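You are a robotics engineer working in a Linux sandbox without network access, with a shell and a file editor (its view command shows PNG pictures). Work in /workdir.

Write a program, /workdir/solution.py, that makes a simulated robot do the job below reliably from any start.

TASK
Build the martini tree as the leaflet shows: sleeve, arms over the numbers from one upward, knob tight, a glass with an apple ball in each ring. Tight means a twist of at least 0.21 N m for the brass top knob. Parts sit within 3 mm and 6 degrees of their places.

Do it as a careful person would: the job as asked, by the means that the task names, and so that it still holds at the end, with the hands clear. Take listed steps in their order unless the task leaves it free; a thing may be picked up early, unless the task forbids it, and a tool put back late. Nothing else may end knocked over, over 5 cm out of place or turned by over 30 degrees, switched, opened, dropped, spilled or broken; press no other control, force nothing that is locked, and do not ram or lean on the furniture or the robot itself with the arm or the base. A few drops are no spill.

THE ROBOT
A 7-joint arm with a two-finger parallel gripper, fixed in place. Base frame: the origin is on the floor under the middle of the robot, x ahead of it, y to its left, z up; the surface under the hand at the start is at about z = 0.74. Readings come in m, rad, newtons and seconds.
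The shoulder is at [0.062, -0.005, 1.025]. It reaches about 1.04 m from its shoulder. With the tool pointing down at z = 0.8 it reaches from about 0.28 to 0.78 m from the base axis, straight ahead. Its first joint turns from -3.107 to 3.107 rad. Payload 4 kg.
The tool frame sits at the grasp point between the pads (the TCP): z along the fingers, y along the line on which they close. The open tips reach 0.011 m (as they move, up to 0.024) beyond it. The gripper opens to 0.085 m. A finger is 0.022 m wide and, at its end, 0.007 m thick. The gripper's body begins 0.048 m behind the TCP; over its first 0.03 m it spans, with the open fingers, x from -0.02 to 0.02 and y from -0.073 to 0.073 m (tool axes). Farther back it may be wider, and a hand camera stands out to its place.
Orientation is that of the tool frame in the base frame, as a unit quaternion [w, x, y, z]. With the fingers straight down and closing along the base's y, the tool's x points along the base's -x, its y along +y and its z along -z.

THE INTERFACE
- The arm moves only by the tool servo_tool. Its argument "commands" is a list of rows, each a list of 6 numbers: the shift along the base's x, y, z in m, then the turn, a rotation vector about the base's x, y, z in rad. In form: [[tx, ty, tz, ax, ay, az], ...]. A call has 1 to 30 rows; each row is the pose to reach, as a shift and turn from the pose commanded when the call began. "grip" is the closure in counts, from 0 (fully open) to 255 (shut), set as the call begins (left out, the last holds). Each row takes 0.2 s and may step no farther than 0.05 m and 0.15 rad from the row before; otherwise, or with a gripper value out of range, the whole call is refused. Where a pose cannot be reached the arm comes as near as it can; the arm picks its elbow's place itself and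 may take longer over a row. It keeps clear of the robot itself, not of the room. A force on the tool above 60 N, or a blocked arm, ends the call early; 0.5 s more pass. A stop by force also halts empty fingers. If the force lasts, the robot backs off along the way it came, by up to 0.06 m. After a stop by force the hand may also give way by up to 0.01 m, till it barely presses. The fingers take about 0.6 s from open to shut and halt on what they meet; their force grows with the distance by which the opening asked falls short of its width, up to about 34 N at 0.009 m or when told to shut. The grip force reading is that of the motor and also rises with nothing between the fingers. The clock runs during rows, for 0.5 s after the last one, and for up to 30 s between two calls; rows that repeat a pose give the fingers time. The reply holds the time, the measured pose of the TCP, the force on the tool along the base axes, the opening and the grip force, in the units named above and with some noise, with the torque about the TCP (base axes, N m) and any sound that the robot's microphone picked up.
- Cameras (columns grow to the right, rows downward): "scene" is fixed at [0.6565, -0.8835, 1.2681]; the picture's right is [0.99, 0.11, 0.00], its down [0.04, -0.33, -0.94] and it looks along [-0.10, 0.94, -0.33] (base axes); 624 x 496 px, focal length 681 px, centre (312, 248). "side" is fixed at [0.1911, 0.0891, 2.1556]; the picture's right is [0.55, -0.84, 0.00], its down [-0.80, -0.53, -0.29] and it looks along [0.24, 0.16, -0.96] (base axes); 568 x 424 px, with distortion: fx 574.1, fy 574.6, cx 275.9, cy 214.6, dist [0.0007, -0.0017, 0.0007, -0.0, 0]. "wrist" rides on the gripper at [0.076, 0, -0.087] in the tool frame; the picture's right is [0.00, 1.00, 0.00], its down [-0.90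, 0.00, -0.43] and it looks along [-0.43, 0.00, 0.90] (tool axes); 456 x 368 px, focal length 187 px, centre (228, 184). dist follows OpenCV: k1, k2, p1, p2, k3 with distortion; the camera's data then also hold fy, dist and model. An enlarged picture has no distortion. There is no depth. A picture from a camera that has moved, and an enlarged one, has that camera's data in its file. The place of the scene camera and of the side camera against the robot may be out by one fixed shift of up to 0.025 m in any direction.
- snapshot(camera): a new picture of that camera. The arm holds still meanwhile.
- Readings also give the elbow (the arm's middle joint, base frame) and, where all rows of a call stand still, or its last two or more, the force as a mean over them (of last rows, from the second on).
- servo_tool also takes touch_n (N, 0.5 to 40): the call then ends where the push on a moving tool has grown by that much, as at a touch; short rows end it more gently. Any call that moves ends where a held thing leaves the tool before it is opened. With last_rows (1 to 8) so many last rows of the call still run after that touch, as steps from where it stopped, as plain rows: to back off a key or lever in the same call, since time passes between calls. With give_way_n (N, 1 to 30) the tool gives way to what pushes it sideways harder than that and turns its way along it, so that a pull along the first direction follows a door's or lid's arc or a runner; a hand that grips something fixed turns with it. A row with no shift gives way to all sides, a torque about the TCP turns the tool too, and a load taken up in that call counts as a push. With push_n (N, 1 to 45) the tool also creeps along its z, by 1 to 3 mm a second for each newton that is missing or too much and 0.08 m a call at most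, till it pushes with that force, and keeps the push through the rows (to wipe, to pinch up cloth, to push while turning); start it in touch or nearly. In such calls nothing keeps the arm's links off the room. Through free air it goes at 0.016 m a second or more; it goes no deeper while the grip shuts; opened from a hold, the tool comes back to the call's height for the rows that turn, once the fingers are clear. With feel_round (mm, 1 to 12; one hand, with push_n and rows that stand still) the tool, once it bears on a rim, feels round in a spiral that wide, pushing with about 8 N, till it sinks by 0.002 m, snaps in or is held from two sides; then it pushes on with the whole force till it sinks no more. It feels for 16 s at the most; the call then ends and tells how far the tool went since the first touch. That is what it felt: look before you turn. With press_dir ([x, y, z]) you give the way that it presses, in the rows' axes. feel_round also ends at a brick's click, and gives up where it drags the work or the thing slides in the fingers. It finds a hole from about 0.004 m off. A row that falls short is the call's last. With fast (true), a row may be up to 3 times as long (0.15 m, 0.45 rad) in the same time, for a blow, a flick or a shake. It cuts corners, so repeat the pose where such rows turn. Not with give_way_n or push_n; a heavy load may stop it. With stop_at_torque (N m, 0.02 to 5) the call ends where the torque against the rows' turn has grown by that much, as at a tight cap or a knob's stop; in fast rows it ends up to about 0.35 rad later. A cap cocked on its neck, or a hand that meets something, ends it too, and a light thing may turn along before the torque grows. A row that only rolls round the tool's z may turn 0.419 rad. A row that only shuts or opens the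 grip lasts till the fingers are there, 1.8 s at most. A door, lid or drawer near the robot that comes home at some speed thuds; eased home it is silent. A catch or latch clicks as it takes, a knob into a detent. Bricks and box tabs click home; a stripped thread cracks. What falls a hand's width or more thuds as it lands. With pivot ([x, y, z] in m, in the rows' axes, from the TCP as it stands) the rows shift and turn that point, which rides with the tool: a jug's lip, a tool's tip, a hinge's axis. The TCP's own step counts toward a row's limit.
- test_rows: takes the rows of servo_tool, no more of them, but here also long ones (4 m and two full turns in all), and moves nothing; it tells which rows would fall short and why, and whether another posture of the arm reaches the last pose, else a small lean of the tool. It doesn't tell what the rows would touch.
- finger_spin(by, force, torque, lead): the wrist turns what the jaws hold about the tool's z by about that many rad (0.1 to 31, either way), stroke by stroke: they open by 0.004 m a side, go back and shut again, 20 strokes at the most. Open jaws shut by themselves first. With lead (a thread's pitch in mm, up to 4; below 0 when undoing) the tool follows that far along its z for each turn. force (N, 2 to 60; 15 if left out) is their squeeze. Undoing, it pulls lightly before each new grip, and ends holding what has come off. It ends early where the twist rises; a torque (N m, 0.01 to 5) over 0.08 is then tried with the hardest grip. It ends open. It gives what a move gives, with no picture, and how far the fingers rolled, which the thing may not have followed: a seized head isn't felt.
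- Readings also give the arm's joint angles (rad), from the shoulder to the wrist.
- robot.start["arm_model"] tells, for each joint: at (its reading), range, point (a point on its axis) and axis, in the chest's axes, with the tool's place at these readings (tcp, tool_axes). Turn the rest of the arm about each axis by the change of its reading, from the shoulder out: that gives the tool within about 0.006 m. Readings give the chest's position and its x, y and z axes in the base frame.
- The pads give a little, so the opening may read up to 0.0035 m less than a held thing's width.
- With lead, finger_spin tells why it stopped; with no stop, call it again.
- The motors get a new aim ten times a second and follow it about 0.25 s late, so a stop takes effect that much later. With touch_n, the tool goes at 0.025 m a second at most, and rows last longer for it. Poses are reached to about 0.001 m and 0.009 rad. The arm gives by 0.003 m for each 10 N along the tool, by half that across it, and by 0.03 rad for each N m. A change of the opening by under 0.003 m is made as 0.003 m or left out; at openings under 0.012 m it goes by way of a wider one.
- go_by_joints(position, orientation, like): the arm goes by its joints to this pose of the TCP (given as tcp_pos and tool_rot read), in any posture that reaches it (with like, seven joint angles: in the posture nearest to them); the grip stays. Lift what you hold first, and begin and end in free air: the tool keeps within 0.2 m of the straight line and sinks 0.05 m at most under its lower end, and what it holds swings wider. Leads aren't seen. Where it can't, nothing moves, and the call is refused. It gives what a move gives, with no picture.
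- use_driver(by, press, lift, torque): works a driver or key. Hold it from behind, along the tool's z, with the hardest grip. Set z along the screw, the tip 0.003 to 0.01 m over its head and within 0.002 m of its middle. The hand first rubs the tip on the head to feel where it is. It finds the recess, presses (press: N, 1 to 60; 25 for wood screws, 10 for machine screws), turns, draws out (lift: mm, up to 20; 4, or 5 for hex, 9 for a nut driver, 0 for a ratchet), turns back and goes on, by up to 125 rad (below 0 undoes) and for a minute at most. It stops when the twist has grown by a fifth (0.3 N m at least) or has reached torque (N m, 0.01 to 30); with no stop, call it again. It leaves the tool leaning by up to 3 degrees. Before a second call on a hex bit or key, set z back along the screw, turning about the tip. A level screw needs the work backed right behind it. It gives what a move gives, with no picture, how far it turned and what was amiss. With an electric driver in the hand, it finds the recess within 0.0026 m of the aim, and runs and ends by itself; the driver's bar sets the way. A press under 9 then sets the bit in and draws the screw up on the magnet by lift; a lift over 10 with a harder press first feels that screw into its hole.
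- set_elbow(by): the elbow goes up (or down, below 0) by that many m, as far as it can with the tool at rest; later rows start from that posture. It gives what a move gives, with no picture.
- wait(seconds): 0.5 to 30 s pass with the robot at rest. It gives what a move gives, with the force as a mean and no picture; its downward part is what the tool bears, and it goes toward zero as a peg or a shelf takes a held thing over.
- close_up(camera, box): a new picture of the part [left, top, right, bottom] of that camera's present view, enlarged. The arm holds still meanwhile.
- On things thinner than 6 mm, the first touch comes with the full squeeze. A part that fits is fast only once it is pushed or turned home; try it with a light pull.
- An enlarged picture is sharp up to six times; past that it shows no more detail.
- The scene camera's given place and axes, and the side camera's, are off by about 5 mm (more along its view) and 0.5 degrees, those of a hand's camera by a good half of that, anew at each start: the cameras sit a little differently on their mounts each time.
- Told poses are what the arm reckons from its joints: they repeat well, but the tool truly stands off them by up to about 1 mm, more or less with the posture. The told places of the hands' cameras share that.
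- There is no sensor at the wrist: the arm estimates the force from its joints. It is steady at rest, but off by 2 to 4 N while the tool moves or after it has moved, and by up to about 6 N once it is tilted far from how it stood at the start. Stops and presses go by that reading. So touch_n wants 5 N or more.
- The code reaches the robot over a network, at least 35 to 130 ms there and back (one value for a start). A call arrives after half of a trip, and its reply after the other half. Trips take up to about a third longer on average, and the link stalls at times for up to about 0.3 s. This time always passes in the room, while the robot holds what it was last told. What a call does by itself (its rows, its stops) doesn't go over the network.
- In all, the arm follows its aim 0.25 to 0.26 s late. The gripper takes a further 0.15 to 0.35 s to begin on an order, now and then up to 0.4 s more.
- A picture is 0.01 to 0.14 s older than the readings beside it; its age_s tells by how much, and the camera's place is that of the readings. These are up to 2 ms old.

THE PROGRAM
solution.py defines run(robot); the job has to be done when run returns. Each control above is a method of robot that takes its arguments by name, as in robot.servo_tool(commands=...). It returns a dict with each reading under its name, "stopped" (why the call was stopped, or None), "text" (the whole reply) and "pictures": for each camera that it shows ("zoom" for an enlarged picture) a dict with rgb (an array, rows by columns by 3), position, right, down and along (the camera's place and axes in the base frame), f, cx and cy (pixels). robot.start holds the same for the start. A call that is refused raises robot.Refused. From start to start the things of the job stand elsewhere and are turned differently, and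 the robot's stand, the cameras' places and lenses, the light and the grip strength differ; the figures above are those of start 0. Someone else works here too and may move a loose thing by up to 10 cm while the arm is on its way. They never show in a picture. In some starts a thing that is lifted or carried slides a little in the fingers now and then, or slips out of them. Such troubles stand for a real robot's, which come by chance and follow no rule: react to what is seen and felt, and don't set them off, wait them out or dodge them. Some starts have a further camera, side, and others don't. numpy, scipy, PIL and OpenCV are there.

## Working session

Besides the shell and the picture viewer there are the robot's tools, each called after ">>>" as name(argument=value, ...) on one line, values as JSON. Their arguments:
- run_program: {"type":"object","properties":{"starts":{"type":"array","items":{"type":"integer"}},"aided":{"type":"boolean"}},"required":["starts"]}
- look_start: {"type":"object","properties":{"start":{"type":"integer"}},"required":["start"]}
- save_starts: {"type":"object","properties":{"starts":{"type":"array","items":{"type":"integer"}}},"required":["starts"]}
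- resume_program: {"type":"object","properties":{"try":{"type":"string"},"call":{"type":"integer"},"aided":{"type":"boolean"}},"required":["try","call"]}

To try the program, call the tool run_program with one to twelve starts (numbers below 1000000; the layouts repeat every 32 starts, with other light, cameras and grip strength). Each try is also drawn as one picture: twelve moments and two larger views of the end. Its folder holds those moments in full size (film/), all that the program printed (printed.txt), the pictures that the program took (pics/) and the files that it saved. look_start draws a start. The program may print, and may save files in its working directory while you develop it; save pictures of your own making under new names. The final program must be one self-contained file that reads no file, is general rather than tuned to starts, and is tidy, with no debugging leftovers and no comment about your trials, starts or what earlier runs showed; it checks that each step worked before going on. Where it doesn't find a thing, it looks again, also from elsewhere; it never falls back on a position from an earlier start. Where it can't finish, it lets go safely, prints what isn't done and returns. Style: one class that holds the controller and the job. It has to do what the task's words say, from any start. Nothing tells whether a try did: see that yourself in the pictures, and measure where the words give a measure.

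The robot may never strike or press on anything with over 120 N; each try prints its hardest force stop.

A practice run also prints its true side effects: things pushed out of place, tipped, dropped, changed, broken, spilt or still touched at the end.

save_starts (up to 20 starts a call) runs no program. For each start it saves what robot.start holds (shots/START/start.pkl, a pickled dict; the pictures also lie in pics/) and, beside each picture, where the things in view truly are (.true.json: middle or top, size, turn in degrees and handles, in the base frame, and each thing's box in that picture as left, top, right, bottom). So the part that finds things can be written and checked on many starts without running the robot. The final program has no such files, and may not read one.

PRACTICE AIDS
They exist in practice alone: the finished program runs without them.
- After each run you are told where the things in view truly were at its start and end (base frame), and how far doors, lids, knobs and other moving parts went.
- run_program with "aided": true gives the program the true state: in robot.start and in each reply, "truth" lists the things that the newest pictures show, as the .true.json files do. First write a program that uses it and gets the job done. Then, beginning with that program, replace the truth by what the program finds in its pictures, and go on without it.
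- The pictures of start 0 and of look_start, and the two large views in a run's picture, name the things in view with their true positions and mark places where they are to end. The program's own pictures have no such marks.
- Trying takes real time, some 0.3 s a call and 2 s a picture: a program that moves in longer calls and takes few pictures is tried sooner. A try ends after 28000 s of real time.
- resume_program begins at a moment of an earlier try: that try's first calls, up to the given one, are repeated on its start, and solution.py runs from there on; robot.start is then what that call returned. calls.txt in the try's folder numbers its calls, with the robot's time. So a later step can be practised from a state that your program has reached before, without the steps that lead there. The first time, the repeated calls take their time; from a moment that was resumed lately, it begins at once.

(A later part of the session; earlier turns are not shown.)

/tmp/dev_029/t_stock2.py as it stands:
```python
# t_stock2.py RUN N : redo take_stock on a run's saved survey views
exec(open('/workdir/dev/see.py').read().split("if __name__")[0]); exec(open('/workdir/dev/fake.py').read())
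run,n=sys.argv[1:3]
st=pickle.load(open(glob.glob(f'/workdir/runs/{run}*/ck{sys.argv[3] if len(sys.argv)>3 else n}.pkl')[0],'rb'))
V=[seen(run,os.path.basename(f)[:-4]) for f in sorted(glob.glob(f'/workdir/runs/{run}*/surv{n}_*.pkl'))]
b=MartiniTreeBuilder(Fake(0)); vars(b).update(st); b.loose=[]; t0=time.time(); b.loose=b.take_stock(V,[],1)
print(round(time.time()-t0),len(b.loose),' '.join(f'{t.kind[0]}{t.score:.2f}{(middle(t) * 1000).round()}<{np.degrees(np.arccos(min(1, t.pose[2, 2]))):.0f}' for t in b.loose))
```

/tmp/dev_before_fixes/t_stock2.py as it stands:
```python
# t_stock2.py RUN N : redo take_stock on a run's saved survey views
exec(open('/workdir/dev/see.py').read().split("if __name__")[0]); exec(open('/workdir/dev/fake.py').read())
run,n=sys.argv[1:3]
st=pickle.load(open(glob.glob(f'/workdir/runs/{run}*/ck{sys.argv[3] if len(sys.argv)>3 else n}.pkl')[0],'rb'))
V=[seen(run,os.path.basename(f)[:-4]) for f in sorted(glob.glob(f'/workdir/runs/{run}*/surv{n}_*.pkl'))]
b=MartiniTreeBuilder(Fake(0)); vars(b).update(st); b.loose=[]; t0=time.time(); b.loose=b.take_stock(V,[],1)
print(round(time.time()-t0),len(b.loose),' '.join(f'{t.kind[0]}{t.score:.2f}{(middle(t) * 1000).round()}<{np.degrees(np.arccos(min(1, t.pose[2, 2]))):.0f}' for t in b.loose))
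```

```bash
cd /workdir && cat dev/p6_plan.py; cat dev/p3_grip.py
```

```text
    # ----------------------------------------------------------------------------------- planning

    def undone(self):
        done = [(thing.kind, thing.number) for thing in self.mounted]
        return [step for step in STEPS if step not in done]

    def part_on_tree(self, kind, number):
        return next(thing for thing in self.mounted if thing.kind == kind and thing.number == number)

    def seats(self, kind, number):
        """The poses in the base's frame, all equally good, in which a part may be let go on the tree."""
        if kind == "sleeve":
            return np.array([pose(DISC * UP) @ turn("z", angle) @ end
                             for angle in self.numbers for end in (np.eye(4), END_FOR_END)])
        if kind == "arm":
            return pose((DISC + SLEEVE + number * HUB) * UP) @ turn("z", self.numbers[[number]])
        if kind == "knob":
            return pose(ROD_TOP * UP) @ AROUND
        if kind == "glass":
            ring = carry(self.part_on_tree("arm", number).seat, (RING_AT, 0, RING_TOP))
            return pose(ring - GLASS_WAIST * UP) @ AROUND
        mouth = carry(self.part_on_tree("glass", number).seat, RIM * UP)
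        return np.array([pose(mouth + (0.006 + abs(lean) * 0.0003) * UP) @ around @ turn("y", lean * DEG)
                         for lean in (0, 15, 30, -15, -30) for around in AROUND])

    def goal(self, kind, number):
        """A part's seats on the tree, how far over and beside them the hand stops to look, and how far it may lean."""
        rise = {"sleeve": ROD_TOP - DISC + 0.02, "arm": ROD_TOP - DISC - SLEEVE - number * HUB + 0.02,
                "knob": 0.03, "glass": GLASS_WAIST + 0.025, "ball": 0.04}[kind]
        hosts = [self.part_on_tree(host, number) for host in {"glass": ["arm"], "ball": ["arm", "glass"]}.get(kind, [])]
        return Record(seats=self.seats(kind, number), rise=rise, asides=ASIDES[kind], hosts=hosts, number=number,
                      lean={"knob": 0.1, "arm": 1.7}.get(kind, 1.25), ways=None, then=None, least_costs={})

    def parking(self, kind, then=None, ways=PARKED):
        """Seats on the bare table where a part can be set down for a new grip; they lead on to a goal, if given."""
        reach = norm((cloud(kind) - MIDDLE[kind]), axis=1).max() + 0.015
        spots = self.bare[self.bare[:, 3] > reach, :3]
        spots = spots[norm(spots - self.base.pose[:3, 3], axis=1) > CROWN + reach]
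        others = self.obstacles(self.tree() + [thing for thing in self.loose if thing.kind != kind])
        room = others.query(spots + 0.02 * UP, distance_upper_bound=0.2)[0].clip(0, reach + 0.08)
        merit = room - 0.6 * abs(norm(spots[:, :2], axis=1) - 0.52) + self.random.normal(0, 0.003, len(spots))
        merit[room < reach] = -np.inf
        seats = []
        for _ in range(3):
            if np.isfinite(merit.max(initial=-np.inf)):
                spot = spots[merit.argmax()]
                merit[norm(spots - spot, axis=1) < 0.12] = -np.inf
                seats.extend(inv(self.base.pose) @ pose(spot) @ resting_poses(kind, ways[kind]))
        seats = np.reshape(seats, (-1, 1, 4, 4)) @ (AROUND[:1] if kind == "arm" else AROUND)
        return Record(seats=seats.reshape(-1, 4, 4), rise=0.06, asides=[0], hosts=[], lean=1.25,
                      ways=ways, then=then, least_costs={}, verdicts={})

    def leads_on(self, kind, seat, goal):
        """Whether a part that is parked in this seat, or a little beside it, can be taken on to where it belongs."""
        key = likeness_of(kind, seat)
        if key not in goal.verdicts:
            parked = self.base.pose @ seat
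            places = (shifted(parked, aside * unit(parked[:3, 3] * (1, 1, 0))) for aside in (0.02, -0.02))
            goal.verdicts[key] = all(self.plan_pick(Record(kind=kind, pose=place), goal.then, enough=1)
                                     for place in places)
        return goal.verdicts[key]

    def whim(self, count):
        """Random costs that grow with the setbacks, so that what went wrong is not done the same way again."""
        return self.random.uniform(0, np.clip(self.setbacks - 1, 0, 4), count)

    def tightness(self, thing, width, path, joints, near, far):
        """The cost of a path for how close the hand comes to the things far, that it has no business with."""
        opening = width + SLACK[thing.kind]
        spare = 0.0015 * (thing is not self.held)  # for a grip that turns out otherwise than planned
        if self.headroom(path, width) < 0.0005 + spare or self.elbow_room(joints, far) < FOREARM:
            return np.inf
        tools = between(path)
        tools = tools[np.argsort(tools[:, 2, 3])]
        room = self.clearance(tools, opening, far, 0.02)
        if room < 0.0015 + spare or self.clearance(tools, opening, near, 0.004) < 0.001 + spare:
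            return np.inf
        return 4 * (1 - room / 0.02) ** 2

    @staticmethod
    def brushes(kind, frames, obstacles):
        """Whether a part touches the obstacles in any of these poses."""
        points = np.vstack([carry(frame, cloud(kind)) for frame in frames])
        return obstacles.query(points, distance_upper_bound=0.004)[0].min() < 0.002

    def plan_placing(self, thing, grip, width, goal, joints, limit=np.inf):
        """The cheapest way to take a part, held in this grip, to one of a goal's seats and to let go; or None."""
        indices = np.flatnonzero(suits(goal, goal.seats, grip))
        if not len(indices):
            return None
        indices, asides = np.tile(indices, len(goal.asides)), np.repeat(goal.asides, len(indices))
        seats = goal.seats[indices]
        tools = self.base.pose @ seats @ inv(grip)
        backward = unit(np.cross(tools[:, :3, 1], UP)) - tools[:, :3, 2] * (1, 1, 0)
        lookout = pose(goal.rise * UP + asides[:, None] * backward) @ tools
        setting = swinging_down(self.base.pose @ seats) @ tools if goal.ways is ON_ITS_RING else [tools]
        paths = np.stack([lookout, lifted(tools, goal.rise), lifted(tools, goal.rise / 2), *setting,
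                          setting[-1] @ pose(-RETREAT[thing.kind] * UP)], 1)
        joints, costs = postures(paths, joints)
        costs += 3 * (1 - abs(seats[:, 2, 2])) ** 0.5 + 5 * abs(tools[:, 2, 1]) + 100 * (asides[0] - asides)
        costs += self.whim(len(costs))
        near = self.obstacles(goal.hosts, [])
        far = self.obstacles(without(self.tree() + self.loose, thing, *goal.hosts))
        around = far if goal.ways else self.obstacles(without(self.loose, thing))
        best = None
        for i in np.argsort(costs):
            if costs[i] >= limit:
                break
            cost = costs[i] + self.tightness(thing, width, paths[i], joints[i], near, far)
            if (cost < limit and not self.brushes(thing.kind, [lookout[i] @ grip], far)
                    and not self.brushes(thing.kind, lifted(tools[i] @ grip, np.c_[[0, 0.02, 0.05]]), around)
                    and (goal.then is None or self.leads_on(thing.kind, seats[i], goal))):
                best = Record(cost=cost, index=indices[i], seat=seats[i], path=paths[i], joints=joints[i], goal=goal)
                limit = cost - 0.3
        return best

    def plan_pick(self, thing, goal, limit=np.inf, enough=5):
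        """The cheapest grip on a part with which it can be taken to a goal; or None."""
        attitudes = goal.seats[np.unique(goal.seats[:, 2, :3].round(2), axis=0, return_index=True)[1]]
        options = [Record(grip=grip, width=width, cost=cost + extra, away=away, tool=thing.pose @ tool)
                   for tool, width, cost in holds(thing, [6, *range(-168, 181, 12)] if goal.lean > 0.2 else [0])
                   if goal.least_costs.get(likeness_of(thing.kind, grip := in_hand(thing.kind, inv(tool))), 0) < np.inf
                   and suits(goal, attitudes, grip).any()
                   for away, extra in ways_off(thing.pose @ tool)]
        if not options:
            return None
        paths = np.array([pose(np.outer((LIFT, LIFT / 2, 0), option.away)) @ option.tool for option in options])
        joints, costs = postures(paths, self.joints)
        costs += [option.cost for option in options] + self.whim(len(costs))
        near = self.obstacles([thing], [])
        far = self.obstacles(without(self.tree() + self.loose, thing))
        best = None
        for i in np.argsort(costs):
            if costs[i] + 0.6 >= limit or not enough:
                break
            option, key = options[i], likeness_of(thing.kind, options[i].grip)
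            least = goal.least_costs.get(key, 0.6)  # of placing the part with such a grip, as far as that is known
            if costs[i] + least >= limit:
                continue
            cost = costs[i] + self.tightness(thing, option.width, paths[i], joints[i], near, far)
            if cost + least < limit and (any(part is thing for part in self.mounted) or not self.brushes(
                    thing.kind, pose(np.outer(np.linspace(0.02, LIFT, 7), option.away)) @ thing.pose, far)):
                placing = self.plan_placing(thing, option.grip, option.width, goal, joints[i, 0], limit - cost)
                goal.least_costs[key] = placing.cost - 0.3 if placing else limit - cost
                if placing:
                    best = Record(cost=cost + placing.cost, thing=thing, width=option.width, away=option.away,
                                  path=paths[i], joints=joints[i], placing=placing)
                    limit, enough = best.cost, enough - 1
        return best

    def goals(self, kind):
        """Where a part is to go if it is due; failing that, where it can be set down to be gripped anew."""
        due, number = self.undone()[0]
        if kind == due:
            seat = self.goal(kind, number)
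            halfway = self.parking(kind, seat)
            goals = [seat, halfway, self.parking(kind, halfway)]
            if kind == "arm":
                turning = self.parking(kind, None, ON_ITS_RING)
                goals = [seat, turning, halfway, self.parking(kind, turning)]
            yield from goals
            self.setbacks += 1
        yield self.parking(kind)

    def choose(self):
        """The best plan to pick up a loose part of the kind that is due, or first one that is in the way."""
        due, centre = self.undone()[0][0], self.base.pose[:3, 3]
        wanted = [thing for thing in self.loose if thing.kind == due]
        under_crown = [thing for thing in self.loose if norm((surface(thing) - centre)[:, :2], axis=1).min() < CROWN]
        near = [thing for thing in self.loose if any(0 < norm(middle(thing) - middle(one)) < 0.12 for one in wanted)]
        for things, kind in product((under_crown * (due == "arm"), wanted, near), KIT):
            things = [thing for thing in things if thing.kind == kind]
            for goal in self.goals(kind) if things else ():
                best = None
                for thing in things:
                    best = self.plan_pick(thing, goal, best.cost if best else np.inf) or best
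                if best:
                    return best
        self.in_doubt = True
        raise Mishap(f"found no {due} that can be gripped")


# ------------------------------------------------------------------------------------------- grips

# Where a part may be held: height on its axis, width there, depth behind the fingertips, and cost.
HOLDS = {"sleeve": [(0.052, 0.028, 0.009, 0), (0.052, 0.028, 0.0045, 0.3), (0.035, 0.028, 0.0045, 0.8)],
         "arm": [(0.0235, 0.028, 0.009, 0), (0.0235, 0.028, 0.0045, 1), (0.012, 0.028, 0.0045, 2)],
         "knob": [(0.022, 0.030, 0.009, 0), (0.022, 0.030, 0.004, 0.3), (0.006, 0.024, 0.004, 1.5)],
         "glass": [(RIM, 0.056, 0.008, 0), (0.026, 0.006, 0.0045, 4)],
         "ball": [(0, 0.022, 0.0035, 0), (0, 0.022, 0.002, 1)]}
END_HOLDS = {"sleeve": [(0.035, 0.070, 0.0045, 3)], "arm": [(0.014, 0.028, 0.0045, 3)],  # by their two ends
             "knob": [(0.0175, 0.035, 0.0045, 3)]}
# The cost of leaning the tool from that axis by so many degrees; above zero the camera comes towards the axis.
LEANS = {"sleeve": {-72: 2.5, -48: 1.5, -36: 1.5, 0: 2.5, 36: 1.2, 48: 0.6, 60: 0, 72: 1, 84: 2.5},
         "arm": {-60: 2.5, -36: 1.5, -24: 1.5, 0: 0.6, 36: 0, 48: 0.1, 60: 0.6, 72: 2.5},
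         "knob": {-72: 2, -48: 1, 0: 0, 48: 0.5, 72: 2},
         "glass": {-60: 2.5, 0: 0, 24: 0.2, 48: 0.6, 60: 1.2, 84: 2.5},
         "ball": {-48: 2.4, 0: 0, 48: 2}}
SQUEEZE = {"sleeve": OPEN, "arm": OPEN, "knob": OPEN, "glass": 0.0075, "ball": 0.004}  # asked for, under the width
SLACK = {"sleeve": 0.011, "arm": 0.011, "knob": 0.011, "glass": 0.012, "ball": 0.008}  # to come to a part or leave it
# How far the hand stands back to look past a held part at its seat; the first is best, the others are for tight places.
ASIDES = {"sleeve": [0.045], "arm": [0.048], "knob": [0.08], "glass": [0.06, 0.03, 0], "ball": [0]}
LIFT = 0.08  # how far the hand comes straight to a part, and takes it off
RETREAT = {"sleeve": 0.07, "arm": 0.07, "knob": 0.04, "glass": 0.07, "ball": 0.07}  # from a part that was let go
AROUND = turn("z", np.arange(24) * 15 * DEG)
PLAY = turn("z", np.array([0, -2.5, 2.5]) * DEG)  # how an arm may stand on the rod
END_FOR_END = pose(SLEEVE * UP) @ turn("x", np.pi)


def holds(thing, leans):
    """The tool poses in a thing's frame at which it can be gripped from above, with widths and costs."""
    ways = [(hold, turn("x", np.array([90, -90]) * DEG)) for hold in END_HOLDS.get(thing.kind, [])]
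    upward = thing.pose[2]
    ways += [(hold, turn("z", np.arctan2(upward[1], upward[0])) @ AROUND) for hold in HOLDS[thing.kind]]
    rows = []
    for ((height, width, depth, cost), closings), lean in product(ways, leans):
        tools = pose(height * UP) @ closings @ turn("y", lean * DEG) @ POINT_DOWN
        if thing.kind == "sleeve":
            tools = np.concatenate([tools, END_FOR_END @ tools])
        rising, sideways, downward = (upward @ tools)[:, :3].T
        by_the_corner = 0.007 * rising[:, None] * (depth < 0.005) * (1, 0, 0)  # keeps a leaning pad off the table
        tools = tools @ pose(by_the_corner + (depth - fingertip(width)) * UP)
        costs = cost + np.interp(lean, *zip(*LEANS[thing.kind].items())) + 4 * abs(sideways)
        rows += [(tools[i], width, costs[i]) for i in np.flatnonzero((abs(sideways) < 0.6) & (downward < -0.2))]
    return rows


def in_hand(kind, grip):
    """The pose of a part in the tool frame; a ball has no turn of its own and takes that of the hand."""
    return pose(grip[:3, 3], POINT_DOWN[:3, :3]) if kind == "ball" else grip


def likeness_of(kind, frame):
    """A key that is the same for all poses of a part that cannot be told apart."""
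    return tuple(frame[:3, 2 * (kind != "arm"):3].round(2).ravel()) + tuple(carry(frame, MIDDLE[kind]).round(3))


def suits(goal, seats, grip):
    """For each seat, whether a grip has the fingers close on a level line there and lean no more than they may."""
    tools = seats @ inv(grip)
    of_use = goal.ways is not ON_ITS_RING or grip[2, 2] > -0.1  # only an arm that is held from below needs turning over
    return (abs(tools[:, 2, 1]) < 0.25) & (tools[:, 2, 2] < -np.cos(goal.lean)) & of_use


def swinging_down(frames):
    """For arms that stand on their rings: the shifts of the hub, step by step, as it swings down round the tip."""
    spokes = frames[:, :3, :3] @ (-RING_AT - RING_OUTER, 0, HUB / 2)
    angles = np.linspace(np.arcsin(unit(spokes)[:, 2:]), 14 * DEG, 5)
    return pose(norm(spokes[0]) * (np.cos(angles) * unit(spokes * (1, 1, 0)) + np.sin(angles) * UP) - spokes)


def lifted(frames, height):
    return pose(height * UP) @ frames


def ways_off(tool):
    """Directions in which to come to a part and lift it, with costs: as steep as the fingers allow, or along them."""
    closing, along = tool[:3, 1], tool[:3, 2]
    return [(unit(UP - closing * closing[2]), 0)] + [(-along, 2)] * bool(along[2] > -0.9)


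def between(path, step=0.016):
    """Poses at short steps along a path that does not turn."""
    legs = zip(path, path[1:])
    return np.concatenate([np.linspace(start, end, 2 + int(norm(end - start) / step)) for start, end in legs])
```

```bash
cd /workdir && grep "STOCK\|MISHAP\|SEE" runs/042_start47/log.txt | cut -c1-220 | head -70
```

```text
 109  130.6 STOCK 17 a0.92[ 91. 605. 756.]<0 a0.90[ 55. 505. 757.]<1 a0.90[135. 649. 756.]<0 a0.90[178. 693. 756.]<0 a0.89[311. 784. 748.]<0 s0.91[250. 592. 783.]<0 g0.75[564. 391. 799.]<0 g0.74[577. 267. 799.]<0 g0.71[4
 116  163.2 SEE 1 sleeve 0.85  d[-0.   0.4 -0.4] r[-0.2  0.2  1.4] at[249.9 592.7 747.8] tilt 0.0
 119  166.6 SEE 2 sleeve 0.89  d[-0.  -0.2  0.1] r[ 0.1  0.  -0.2] at[249.8 592.5 747.9] tilt 0.1
 123  172.1 SEE 3 sleeve(held) 0.89  d[-0.1  0.8 -0.4] r[-0.1 -0.1  0.3] at[249.7 592.7 827.8] tilt 0.1
 127  175.6 SEE 4 sleeve(held) 0.90  d[-0.6 -0.4  0.6] r[ 0.  -0.   0.1] at[307.  486.5 997.9] tilt 0.1
 129  175.6 SEE 5 base 0.70  d[-0.6  0.3  0. ] r[0. 0. 0.] at[389.  468.9 740.3] tilt 0.0
 131  178.2 SEE 6 sleeve(held) 0.88  d[-0.1  0.1 -0.1] r[ 0.1 -0.  -0.2] at[389.2 469.4 997.5] tilt 0.1
 133  180.5 SEE 7 sleeve(held) 0.91  d[-0.1 -0.1  0.2] r[-0.1  0.   0.1] at[389.1 469.  964.8] tilt 0.1
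 138  194.4 SEE 8 sleeve 0.75  d[ 0.4  0.1 -0.5] r[-0.  -0.2  0.7] at[389.5 468.9 754.3] tilt 0.2
 147  208.4 SEE 9 arm 0.91  d[-0.   0.2 -0.2] r[ 0.2  0.1 -0.1] at[271.7 756.5 739.6] tilt 0.0
 150  211.7 SEE 10 arm 0.91  d[ 0.1  0.2 -0. ] r[-0.1 -0.1  0. ] at[271.8 756.6 739.6] tilt 0.1
 154  217.1 SEE 11 arm(held) 0.91  d[-0.5  1.1  0. ] r[ 0.2 -0.1 -0.6] at[271.4 757.9 819.7] tilt 0.1
 161  234.0 SEE 12 arm(held) 0.87  d[0.  1.6 0.2] r[-0.2 -0.1  0.1] at[437.  402.3 997.4] tilt 0.2
 163  234.0 SEE 13 base 0.81  d[ 0.9 -0.3 -0. ] r[-0. -0. -0.] at[389.9 468.6 740.3] tilt 0.0
 165  236.6 SEE 14 arm(held) 0.87  d[-0.2  0.  -0.4] r[-0.   0.1 -0. ] at[389.9 468.4 997.4] tilt 0.3
 167  239.0 SEE 15 arm(held) 0.89  d[0.1 0.  0. ] r[ 0.2 -0.2  0.1] at[390.6 468.2 964.9] tilt 0.3
 172  250.3 SEE 16 arm 0.84  d[-0.2  0.3 -1.4] r[-0.4 -0.5  0.5] at[389.7 468.9 823.4] tilt 0.6
 182  272.5 SEE 17 arm 0.88  d[-0.1  0.  -0.4] r[ 0.1  0.  -0.1] at[211.9 659.3 747.6] tilt 0.2
 185  275.9 SEE 18 arm 0.83  d[0.2 0.2 0. ] r[0.1 0.  0. ] at[212.1 659.6 747.7] tilt 0.2
 189  281.3 SEE 19 arm(held) 0.89  d[-0.6  0.6  0.2] r[-0.1 -0.   0. ] at[211.7 659.7 827.6] tilt 0.1
 191  287.0 MISHAP the held thing left the tool; the commanded pose is now the measured one
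 205  311.9 SEE 20 base 0.81  d[-0.3  0.3  0. ] r[-0.  0.  0.] at[389.7 468.8 740.3] tilt 0.0
 205  311.9 SEE 21 arm 0.81  d[ 0.4 -0.2  0. ] r[ 0.  -0.   0.2] at[389.9 469.  823.4] tilt 0.7
 205  311.9 SEE 22 arm 0.14 NOT THERE d[0. 0. 0.] r[0. 0. 0.] at[389.7 468.9 852.8] tilt 0.0
 268  363.7 STOCK 15 a0.90[135. 649. 756.]<0 a0.89[ 54. 505. 756.]<0 a0.88[ 91. 605. 756.]<0 a0.66[244. 598. 756.]<7 g0.72[564. 391. 799.]<0 g0.72[577. 267. 799.]<0 g0.69[454. 261. 799.]<1 g0.68[509. 326. 799.]<0 g0.66[7
 280  405.2 SEE 23 arm 0.92  d[1.2 3.1 1.3] r[ 6.1 -3.2  1.9] at[258.  556.6 744.6] tilt 14.0
 286  418.0 SEE 24 arm 0.87  d[-0.1  0.1 -0. ] r[-0. -0. -0.] at[257.9 556.7 744.5] tilt 14.0
 288  418.0 SEE 25 arm 0.88  d[ 0.2 -0.1 -0.4] r[ 0.3 -0.2  0. ] at[168.6 615.5 747.9] tilt 0.1
 291  421.8 SEE 26 arm 0.81  d[-0.5  0.3  0.1] r[ 0.   0.1 -0. ] at[168.1 615.8 748. ] tilt 0.1
 295  427.1 SEE 27 arm(held) 0.89  d[ 0.   0.6 -0.2] r[-0.2 -0.1  0. ] at[168.4 616.4 828. ] tilt 0.2
 301  443.6 SEE 28 arm(held) 0.91  d[-0.1  2.1 -0.8] r[-1.9 -1.1 -0.9] at[432.1 408.  996.8] tilt 2.1
 303  443.6 SEE 29 base 0.92  d[ 0.5 -0.2  0. ] r[-0. -0.  0.] at[390.2 468.7 740.3] tilt 0.0
 305  446.0 SEE 30 arm(held) 0.86  d[0.3 0.2 0.3] r[ 0.1 -0.2 -0. ] at[390.1 468.8 997.4] tilt 0.4
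 307  448.4 SEE 31 arm(held) 0.86  d[-0.7  0.1 -0.3] r[0.5 0.4 0.3] at[389.7 468.9 963.9] tilt 0.5
 312  458.5 SEE 32 arm 0.80  d[-0.  -0.1 -1.4] r[ 0.1 -0.3 -0.1] at[390.2 468.7 851.4] tilt 0.3
 321  468.1 SEE 33 arm 0.89  d[0.4 0.7 0.6] r[ 0.2 -0.2  0. ] at[101.1 494.4 748.9] tilt 0.3
 324  471.5 SEE 34 arm 0.91  d[0.2 0.1 0.3] r[-0.1 -0.2 -0.1] at[101.2 494.6 749.1] tilt 0.5
 328  476.9 SEE 35 arm(held) 0.91  d[-1.   1.2 -0.7] r[0.1 0.2 0.4] at[100.  496.8 828.6] tilt 0.4
 334  495.4 SEE 36 arm(held) 0.62  d[-1.   0.1 -0.2] r[-1.7  3.2 -0. ] at[316.6 492.3 996.8] tilt 3.6
 334  495.4 SEE 37 arm(held) 0.90  d[-1.6  1.5 -0.5] r[1.3 4.3 0. ] at[316.1 493.7 996.5] tilt 4.4
 336  495.4 SEE 38 base 0.91  d[-0.7  0.2 -0. ] r[ 0.  0. -0.] at[389.4 468.9 740.3] tilt 0.0
 338  499.9 SEE 39 arm(held) 0.87  d[-0.2  0.3  0.1] r[ 0.2 -0.6 -0.2] at[389.1 468.7 997.9] tilt 0.8
 340  502.4 SEE 40 arm(held) 0.88  d[-0.3  0.3  0.1] r[ 0.2 -0.1 -0. ] at[389.5 469.  965. ] tilt 0.2
 345  511.4 SEE 41 arm 0.84  d[-0.1  0.4 -1.6] r[ 0.5  0.3 -0.4] at[389.3 469.3 879.2] tilt 0.6
 352  527.0 SEE 42 knob 0.81  d[ 0.4  0.4 -0. ] r[-0. -0. -0.] at[165.2 534.8 747.9] tilt 0.7
 354  527.0 SEE 43 arm 0.91  d[0.2 0.2 0.5] r[-0.2 -0.  -0.1] at[124.9 571.9 748.8] tilt 0.4
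 357  530.5 SEE 44 arm 0.90  d[ 0. -0. -0.] r[-0.2 -0.2 -0. ] at[124.9 571.8 748.8] tilt 0.6
 361  536.0 SEE 45 arm(held) 0.88  d[ 0.1  0.6 -0.5] r[0.1 0.3 0.3] at[125.5 572.5 828. ] tilt 0.5
 362  541.3 MISHAP the held thing left the tool; the commanded pose is now the measured one
 376  566.8 SEE 46 base 0.78  d[ 0.1 -0.2  0. ] r[-0.  0.  0.] at[389.5 468.6 740.3] tilt 0.0
 376  566.8 SEE 47 arm 0.71  d[0.1 0.  0.2] r[ 0.1  0.1 -0.1] at[389.9 468.8 823.7] tilt 0.6
 376  566.8 SEE 48 arm 0.76  d[0.3 0.  0.1] r[-0.   0.1  0.1] at[389.9 468.7 851.5] tilt 0.3
 376  566.8 SEE 49 arm 0.80  d[ 0.2 -0.2  0.1] r[ 0.   0.  -0.1] at[389.6 468.9 879.3] tilt 0.6
 376  566.8 SEE 50 arm 0.06 NOT THERE d[0. 0. 0.] r[0. 0. 0.] at[389.6 468.7 908.8] tilt 0.0
 439  621.5 STOCK 12 a0.67[245. 598. 755.]<8 g0.69[577. 267. 799.]<1 g0.69[564. 391. 799.]<1 g0.67[454. 261. 799.]<0 g0.67[509. 326. 799.]<0 g0.67[722. 352. 791.]<0 b0.81[399. 211. 759.]<0 b0.79[562. 187. 759.]<4 b0.75[4
 451  675.2 SEE 51 arm 0.92  d[0.  3.1 1.1] r[ 6.4 -0.3  2.3] at[257.9 556.4 744.4] tilt 13.8
 516  722.2 STOCK 0 
 521  757.3 SEE 52 knob 0.80  d[ 0.4  0.6 -0. ] r[0.  0.  0.1] at[165.1 534.9 747.7] tilt 1.0
 523  757.3 SEE 53 arm 0.90  d[ 0.2  0.4 -0.7] r[-0.1  0.5 -0. ] at[258.2 556.8 743.7] tilt 13.6
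 526  760.8 SEE 54 arm 0.90  d[-0.2  0.  -0.1] r[-0.1  0.1 -0.1] at[257.9 556.8 743.6] tilt 13.5
 530  766.3 SEE 55 arm(held) 0.87  d[0.4 1.6 0.2] r[ 0.1 -0.1  0.6] at[256.6 539.6 822. ] tilt 13.6
 536  777.1 SEE 56 arm(held) 0.84  d[-1.8  0.2 -0.3] r[-0.4 -0.3  0.1] at[367.9 420.  997.3] tilt 0.6
 538  777.1 SEE 57 base 0.91  d[-0.2  0.1  0. ] r[ 0. -0.  0.] at[389.4 468.7 740.3] tilt 0.0
 540  779.3 SEE 58 arm(held) 0.85  d[ 0.6 -0.1  0.2] r[ 0.2 -0.2  0.1] at[390.  468.5 996.8] tilt 0.5
 542  781.7 SEE 59 arm(held) 0.91  d[-0.6  0.3 -0.3] r[ 0.1 -0.1  0. ] at[388.7 469.1 963.9] tilt 0.2
 547  789.5 SEE 60 arm 0.82  d[-0.  -0.1 -1.2] r[ 0.1  0.3 -0. ] at[389.4 468.8 907.7] tilt 0.3
 547  789.5 MISHAP found no arm that can be gripped
 561  813.0 SEE 61 base 0.81  d[0.1 0.2 0. ] r[-0.  0.  0.] at[389.5 468.9 740.3] tilt 0.0
 561  813.0 SEE 62 arm 0.70  d[-0.2 -0.3  0.2] r[ 0.1  0.1 -0.2] at[389.7 468.8 823.9] tilt 0.5
 561  813.0 SEE 63 arm 0.77  d[-0.1 -0.2  0.1] r[-0.  0.  0.] at[389.8 468.7 851.7] tilt 0.2
```

```bash
cd /workdir && grep "STOCK\|MISHAP" runs/042_start47/log.txt | cut -c1-150 | sed -n 8,20p; cat dev/t_stock2.py; cat dev/replay.py; ls runs/042_start47 runs/042_start47/film | head -60
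```

```text
 624  869.4 STOCK 10 g0.73[454. 261. 799.]<0 g0.72[564. 391. 799.]<0 g0.71[577. 267. 799.]<1 g0.68[722. 352. 791.]<0 g0.67[508. 326. 799.]<1 b0.82[562
 689  944.9 STOCK 1 b0.77[399. 211. 759.]<1
 689  944.9 MISHAP found no arm that can be gripped
 766 1039.8 STOCK 10 g0.73[564. 391. 799.]<1 g0.71[577. 267. 799.]<0 g0.69[508. 326. 799.]<1 g0.69[454. 261. 799.]<1 g0.65[722. 352. 790.]<0 b0.78[399
 830 1117.9 STOCK 1 b0.68[543. 194. 748.]<1
 830 1117.9 MISHAP found no arm that can be gripped
 906 1213.0 STOCK 11 g0.73[564. 391. 799.]<0 g0.70[577. 267. 799.]<0 g0.68[454. 261. 799.]<1 g0.67[509. 326. 799.]<1 g0.65[723. 351. 791.]<0 b0.83[399
 970 1303.1 STOCK 0 
 970 1303.1 MISHAP found no arm that can be gripped
1046 1409.2 STOCK 10 g0.72[563. 391. 799.]<0 g0.70[454. 261. 799.]<0 g0.70[577. 267. 799.]<1 g0.68[509. 326. 799.]<0 g0.67[723. 351. 791.]<1 b0.82[562
1193 1633.3 STOCK 1 b0.64[493. 207. 756.]<0
1205 1674.3 MISHAP found no arm that can be gripped
1282 1744.6 STOCK 11 g0.74[564. 390. 799.]<0 g0.70[454. 261. 799.]<0 g0.68[577. 267. 799.]<1 g0.68[509. 326. 799.]<0 g0.65[722. 352. 791.]<0 b0.81[562
# t_stock2.py RUN:n ... : take_stock on saved surveys
exec(open('/workdir/dev/replay.py').read())
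import time,collections
for a in sys.argv[1:]:
    run,n=a.split(':'); n=int(n)
    views=[seen(run,os.path.basename(f)[:-4]) for f in sorted(glob.glob(f'/workdir/runs/{run}/surv{n}_*.pkl'))]
    b=at(run,[c for c in sorted(int(os.path.basename(f)[2:-4]) for f in glob.glob(f'/workdir/runs/{run}/ck*.pkl')) if c>=n][0])
    t=time.time(); f=b.take_stock(views,[],1)
    print(a,'missing',{k:b.missing(k,f) for k in KIT if b.missing(k,f)},'least',round(min(x.score-SURE[x.kind] for x in f),2),[(round(x.score,2).item(),(middle(x)*1000).round().tolist(),x.pose[:3,2].round(1).tolist()) for x in f if x.kind=='knob'],round(time.time()-t),flush=True)
# exec: load(run, ck) -> builder on the kinematic stand-in
exec(open('/workdir/dev/see.py').read().split("if __name__")[0]); exec(open('/workdir/dev/fake.py').read())
def at(run,n,verbose=False):
    st=pickle.load(open(glob.glob(f'/workdir/runs/{run}*/ck{n}.pkl')[0],'rb')); f=Fake(0,verbose); b=MartiniTreeBuilder(f); vars(b).update(st); b.t0=0
    f.q=b.joints.copy(); f.w=b.opening; b.watch_base=lambda *a,**k:None; b.log=lambda *a:None
    return b
runs/042_start47:
calls.txt
ck0.pkl
ck109.pkl
ck1205.pkl
ck1206.pkl
ck123.pkl
ck138.pkl
ck1453.pkl
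ck1454.pkl
ck154.pkl
ck1688.pkl
ck1689.pkl
ck172.pkl
ck189.pkl
ck19.pkl
ck1924.pkl
ck1925.pkl
ck193.pkl
ck2172.pkl
ck2173.pkl
ck2408.pkl
ck2409.pkl
ck2655.pkl
ck2656.pkl
ck280.pkl
ck2902.pkl
ck2903.pkl
ck295.pkl
ck312.pkl
ck3150.pkl
ck3151.pkl
ck328.pkl
ck3397.pkl
ck3398.pkl
ck345.pkl
ck361.pkl
ck364.pkl
ck3645.pkl
ck3646.pkl
ck3880.pkl
ck3881.pkl
ck4127.pkl
ck4128.pkl
ck4362.pkl
ck4363.pkl
ck4609.pkl
ck4610.pkl
ck4845.pkl
ck4846.pkl
ck516.pkl
ck530.pkl
ck547.pkl
ck549.pkl
ck689.pkl
ck690.pkl
ck830.pkl
ck831.pkl
ck970.pkl
ck971.pkl
```

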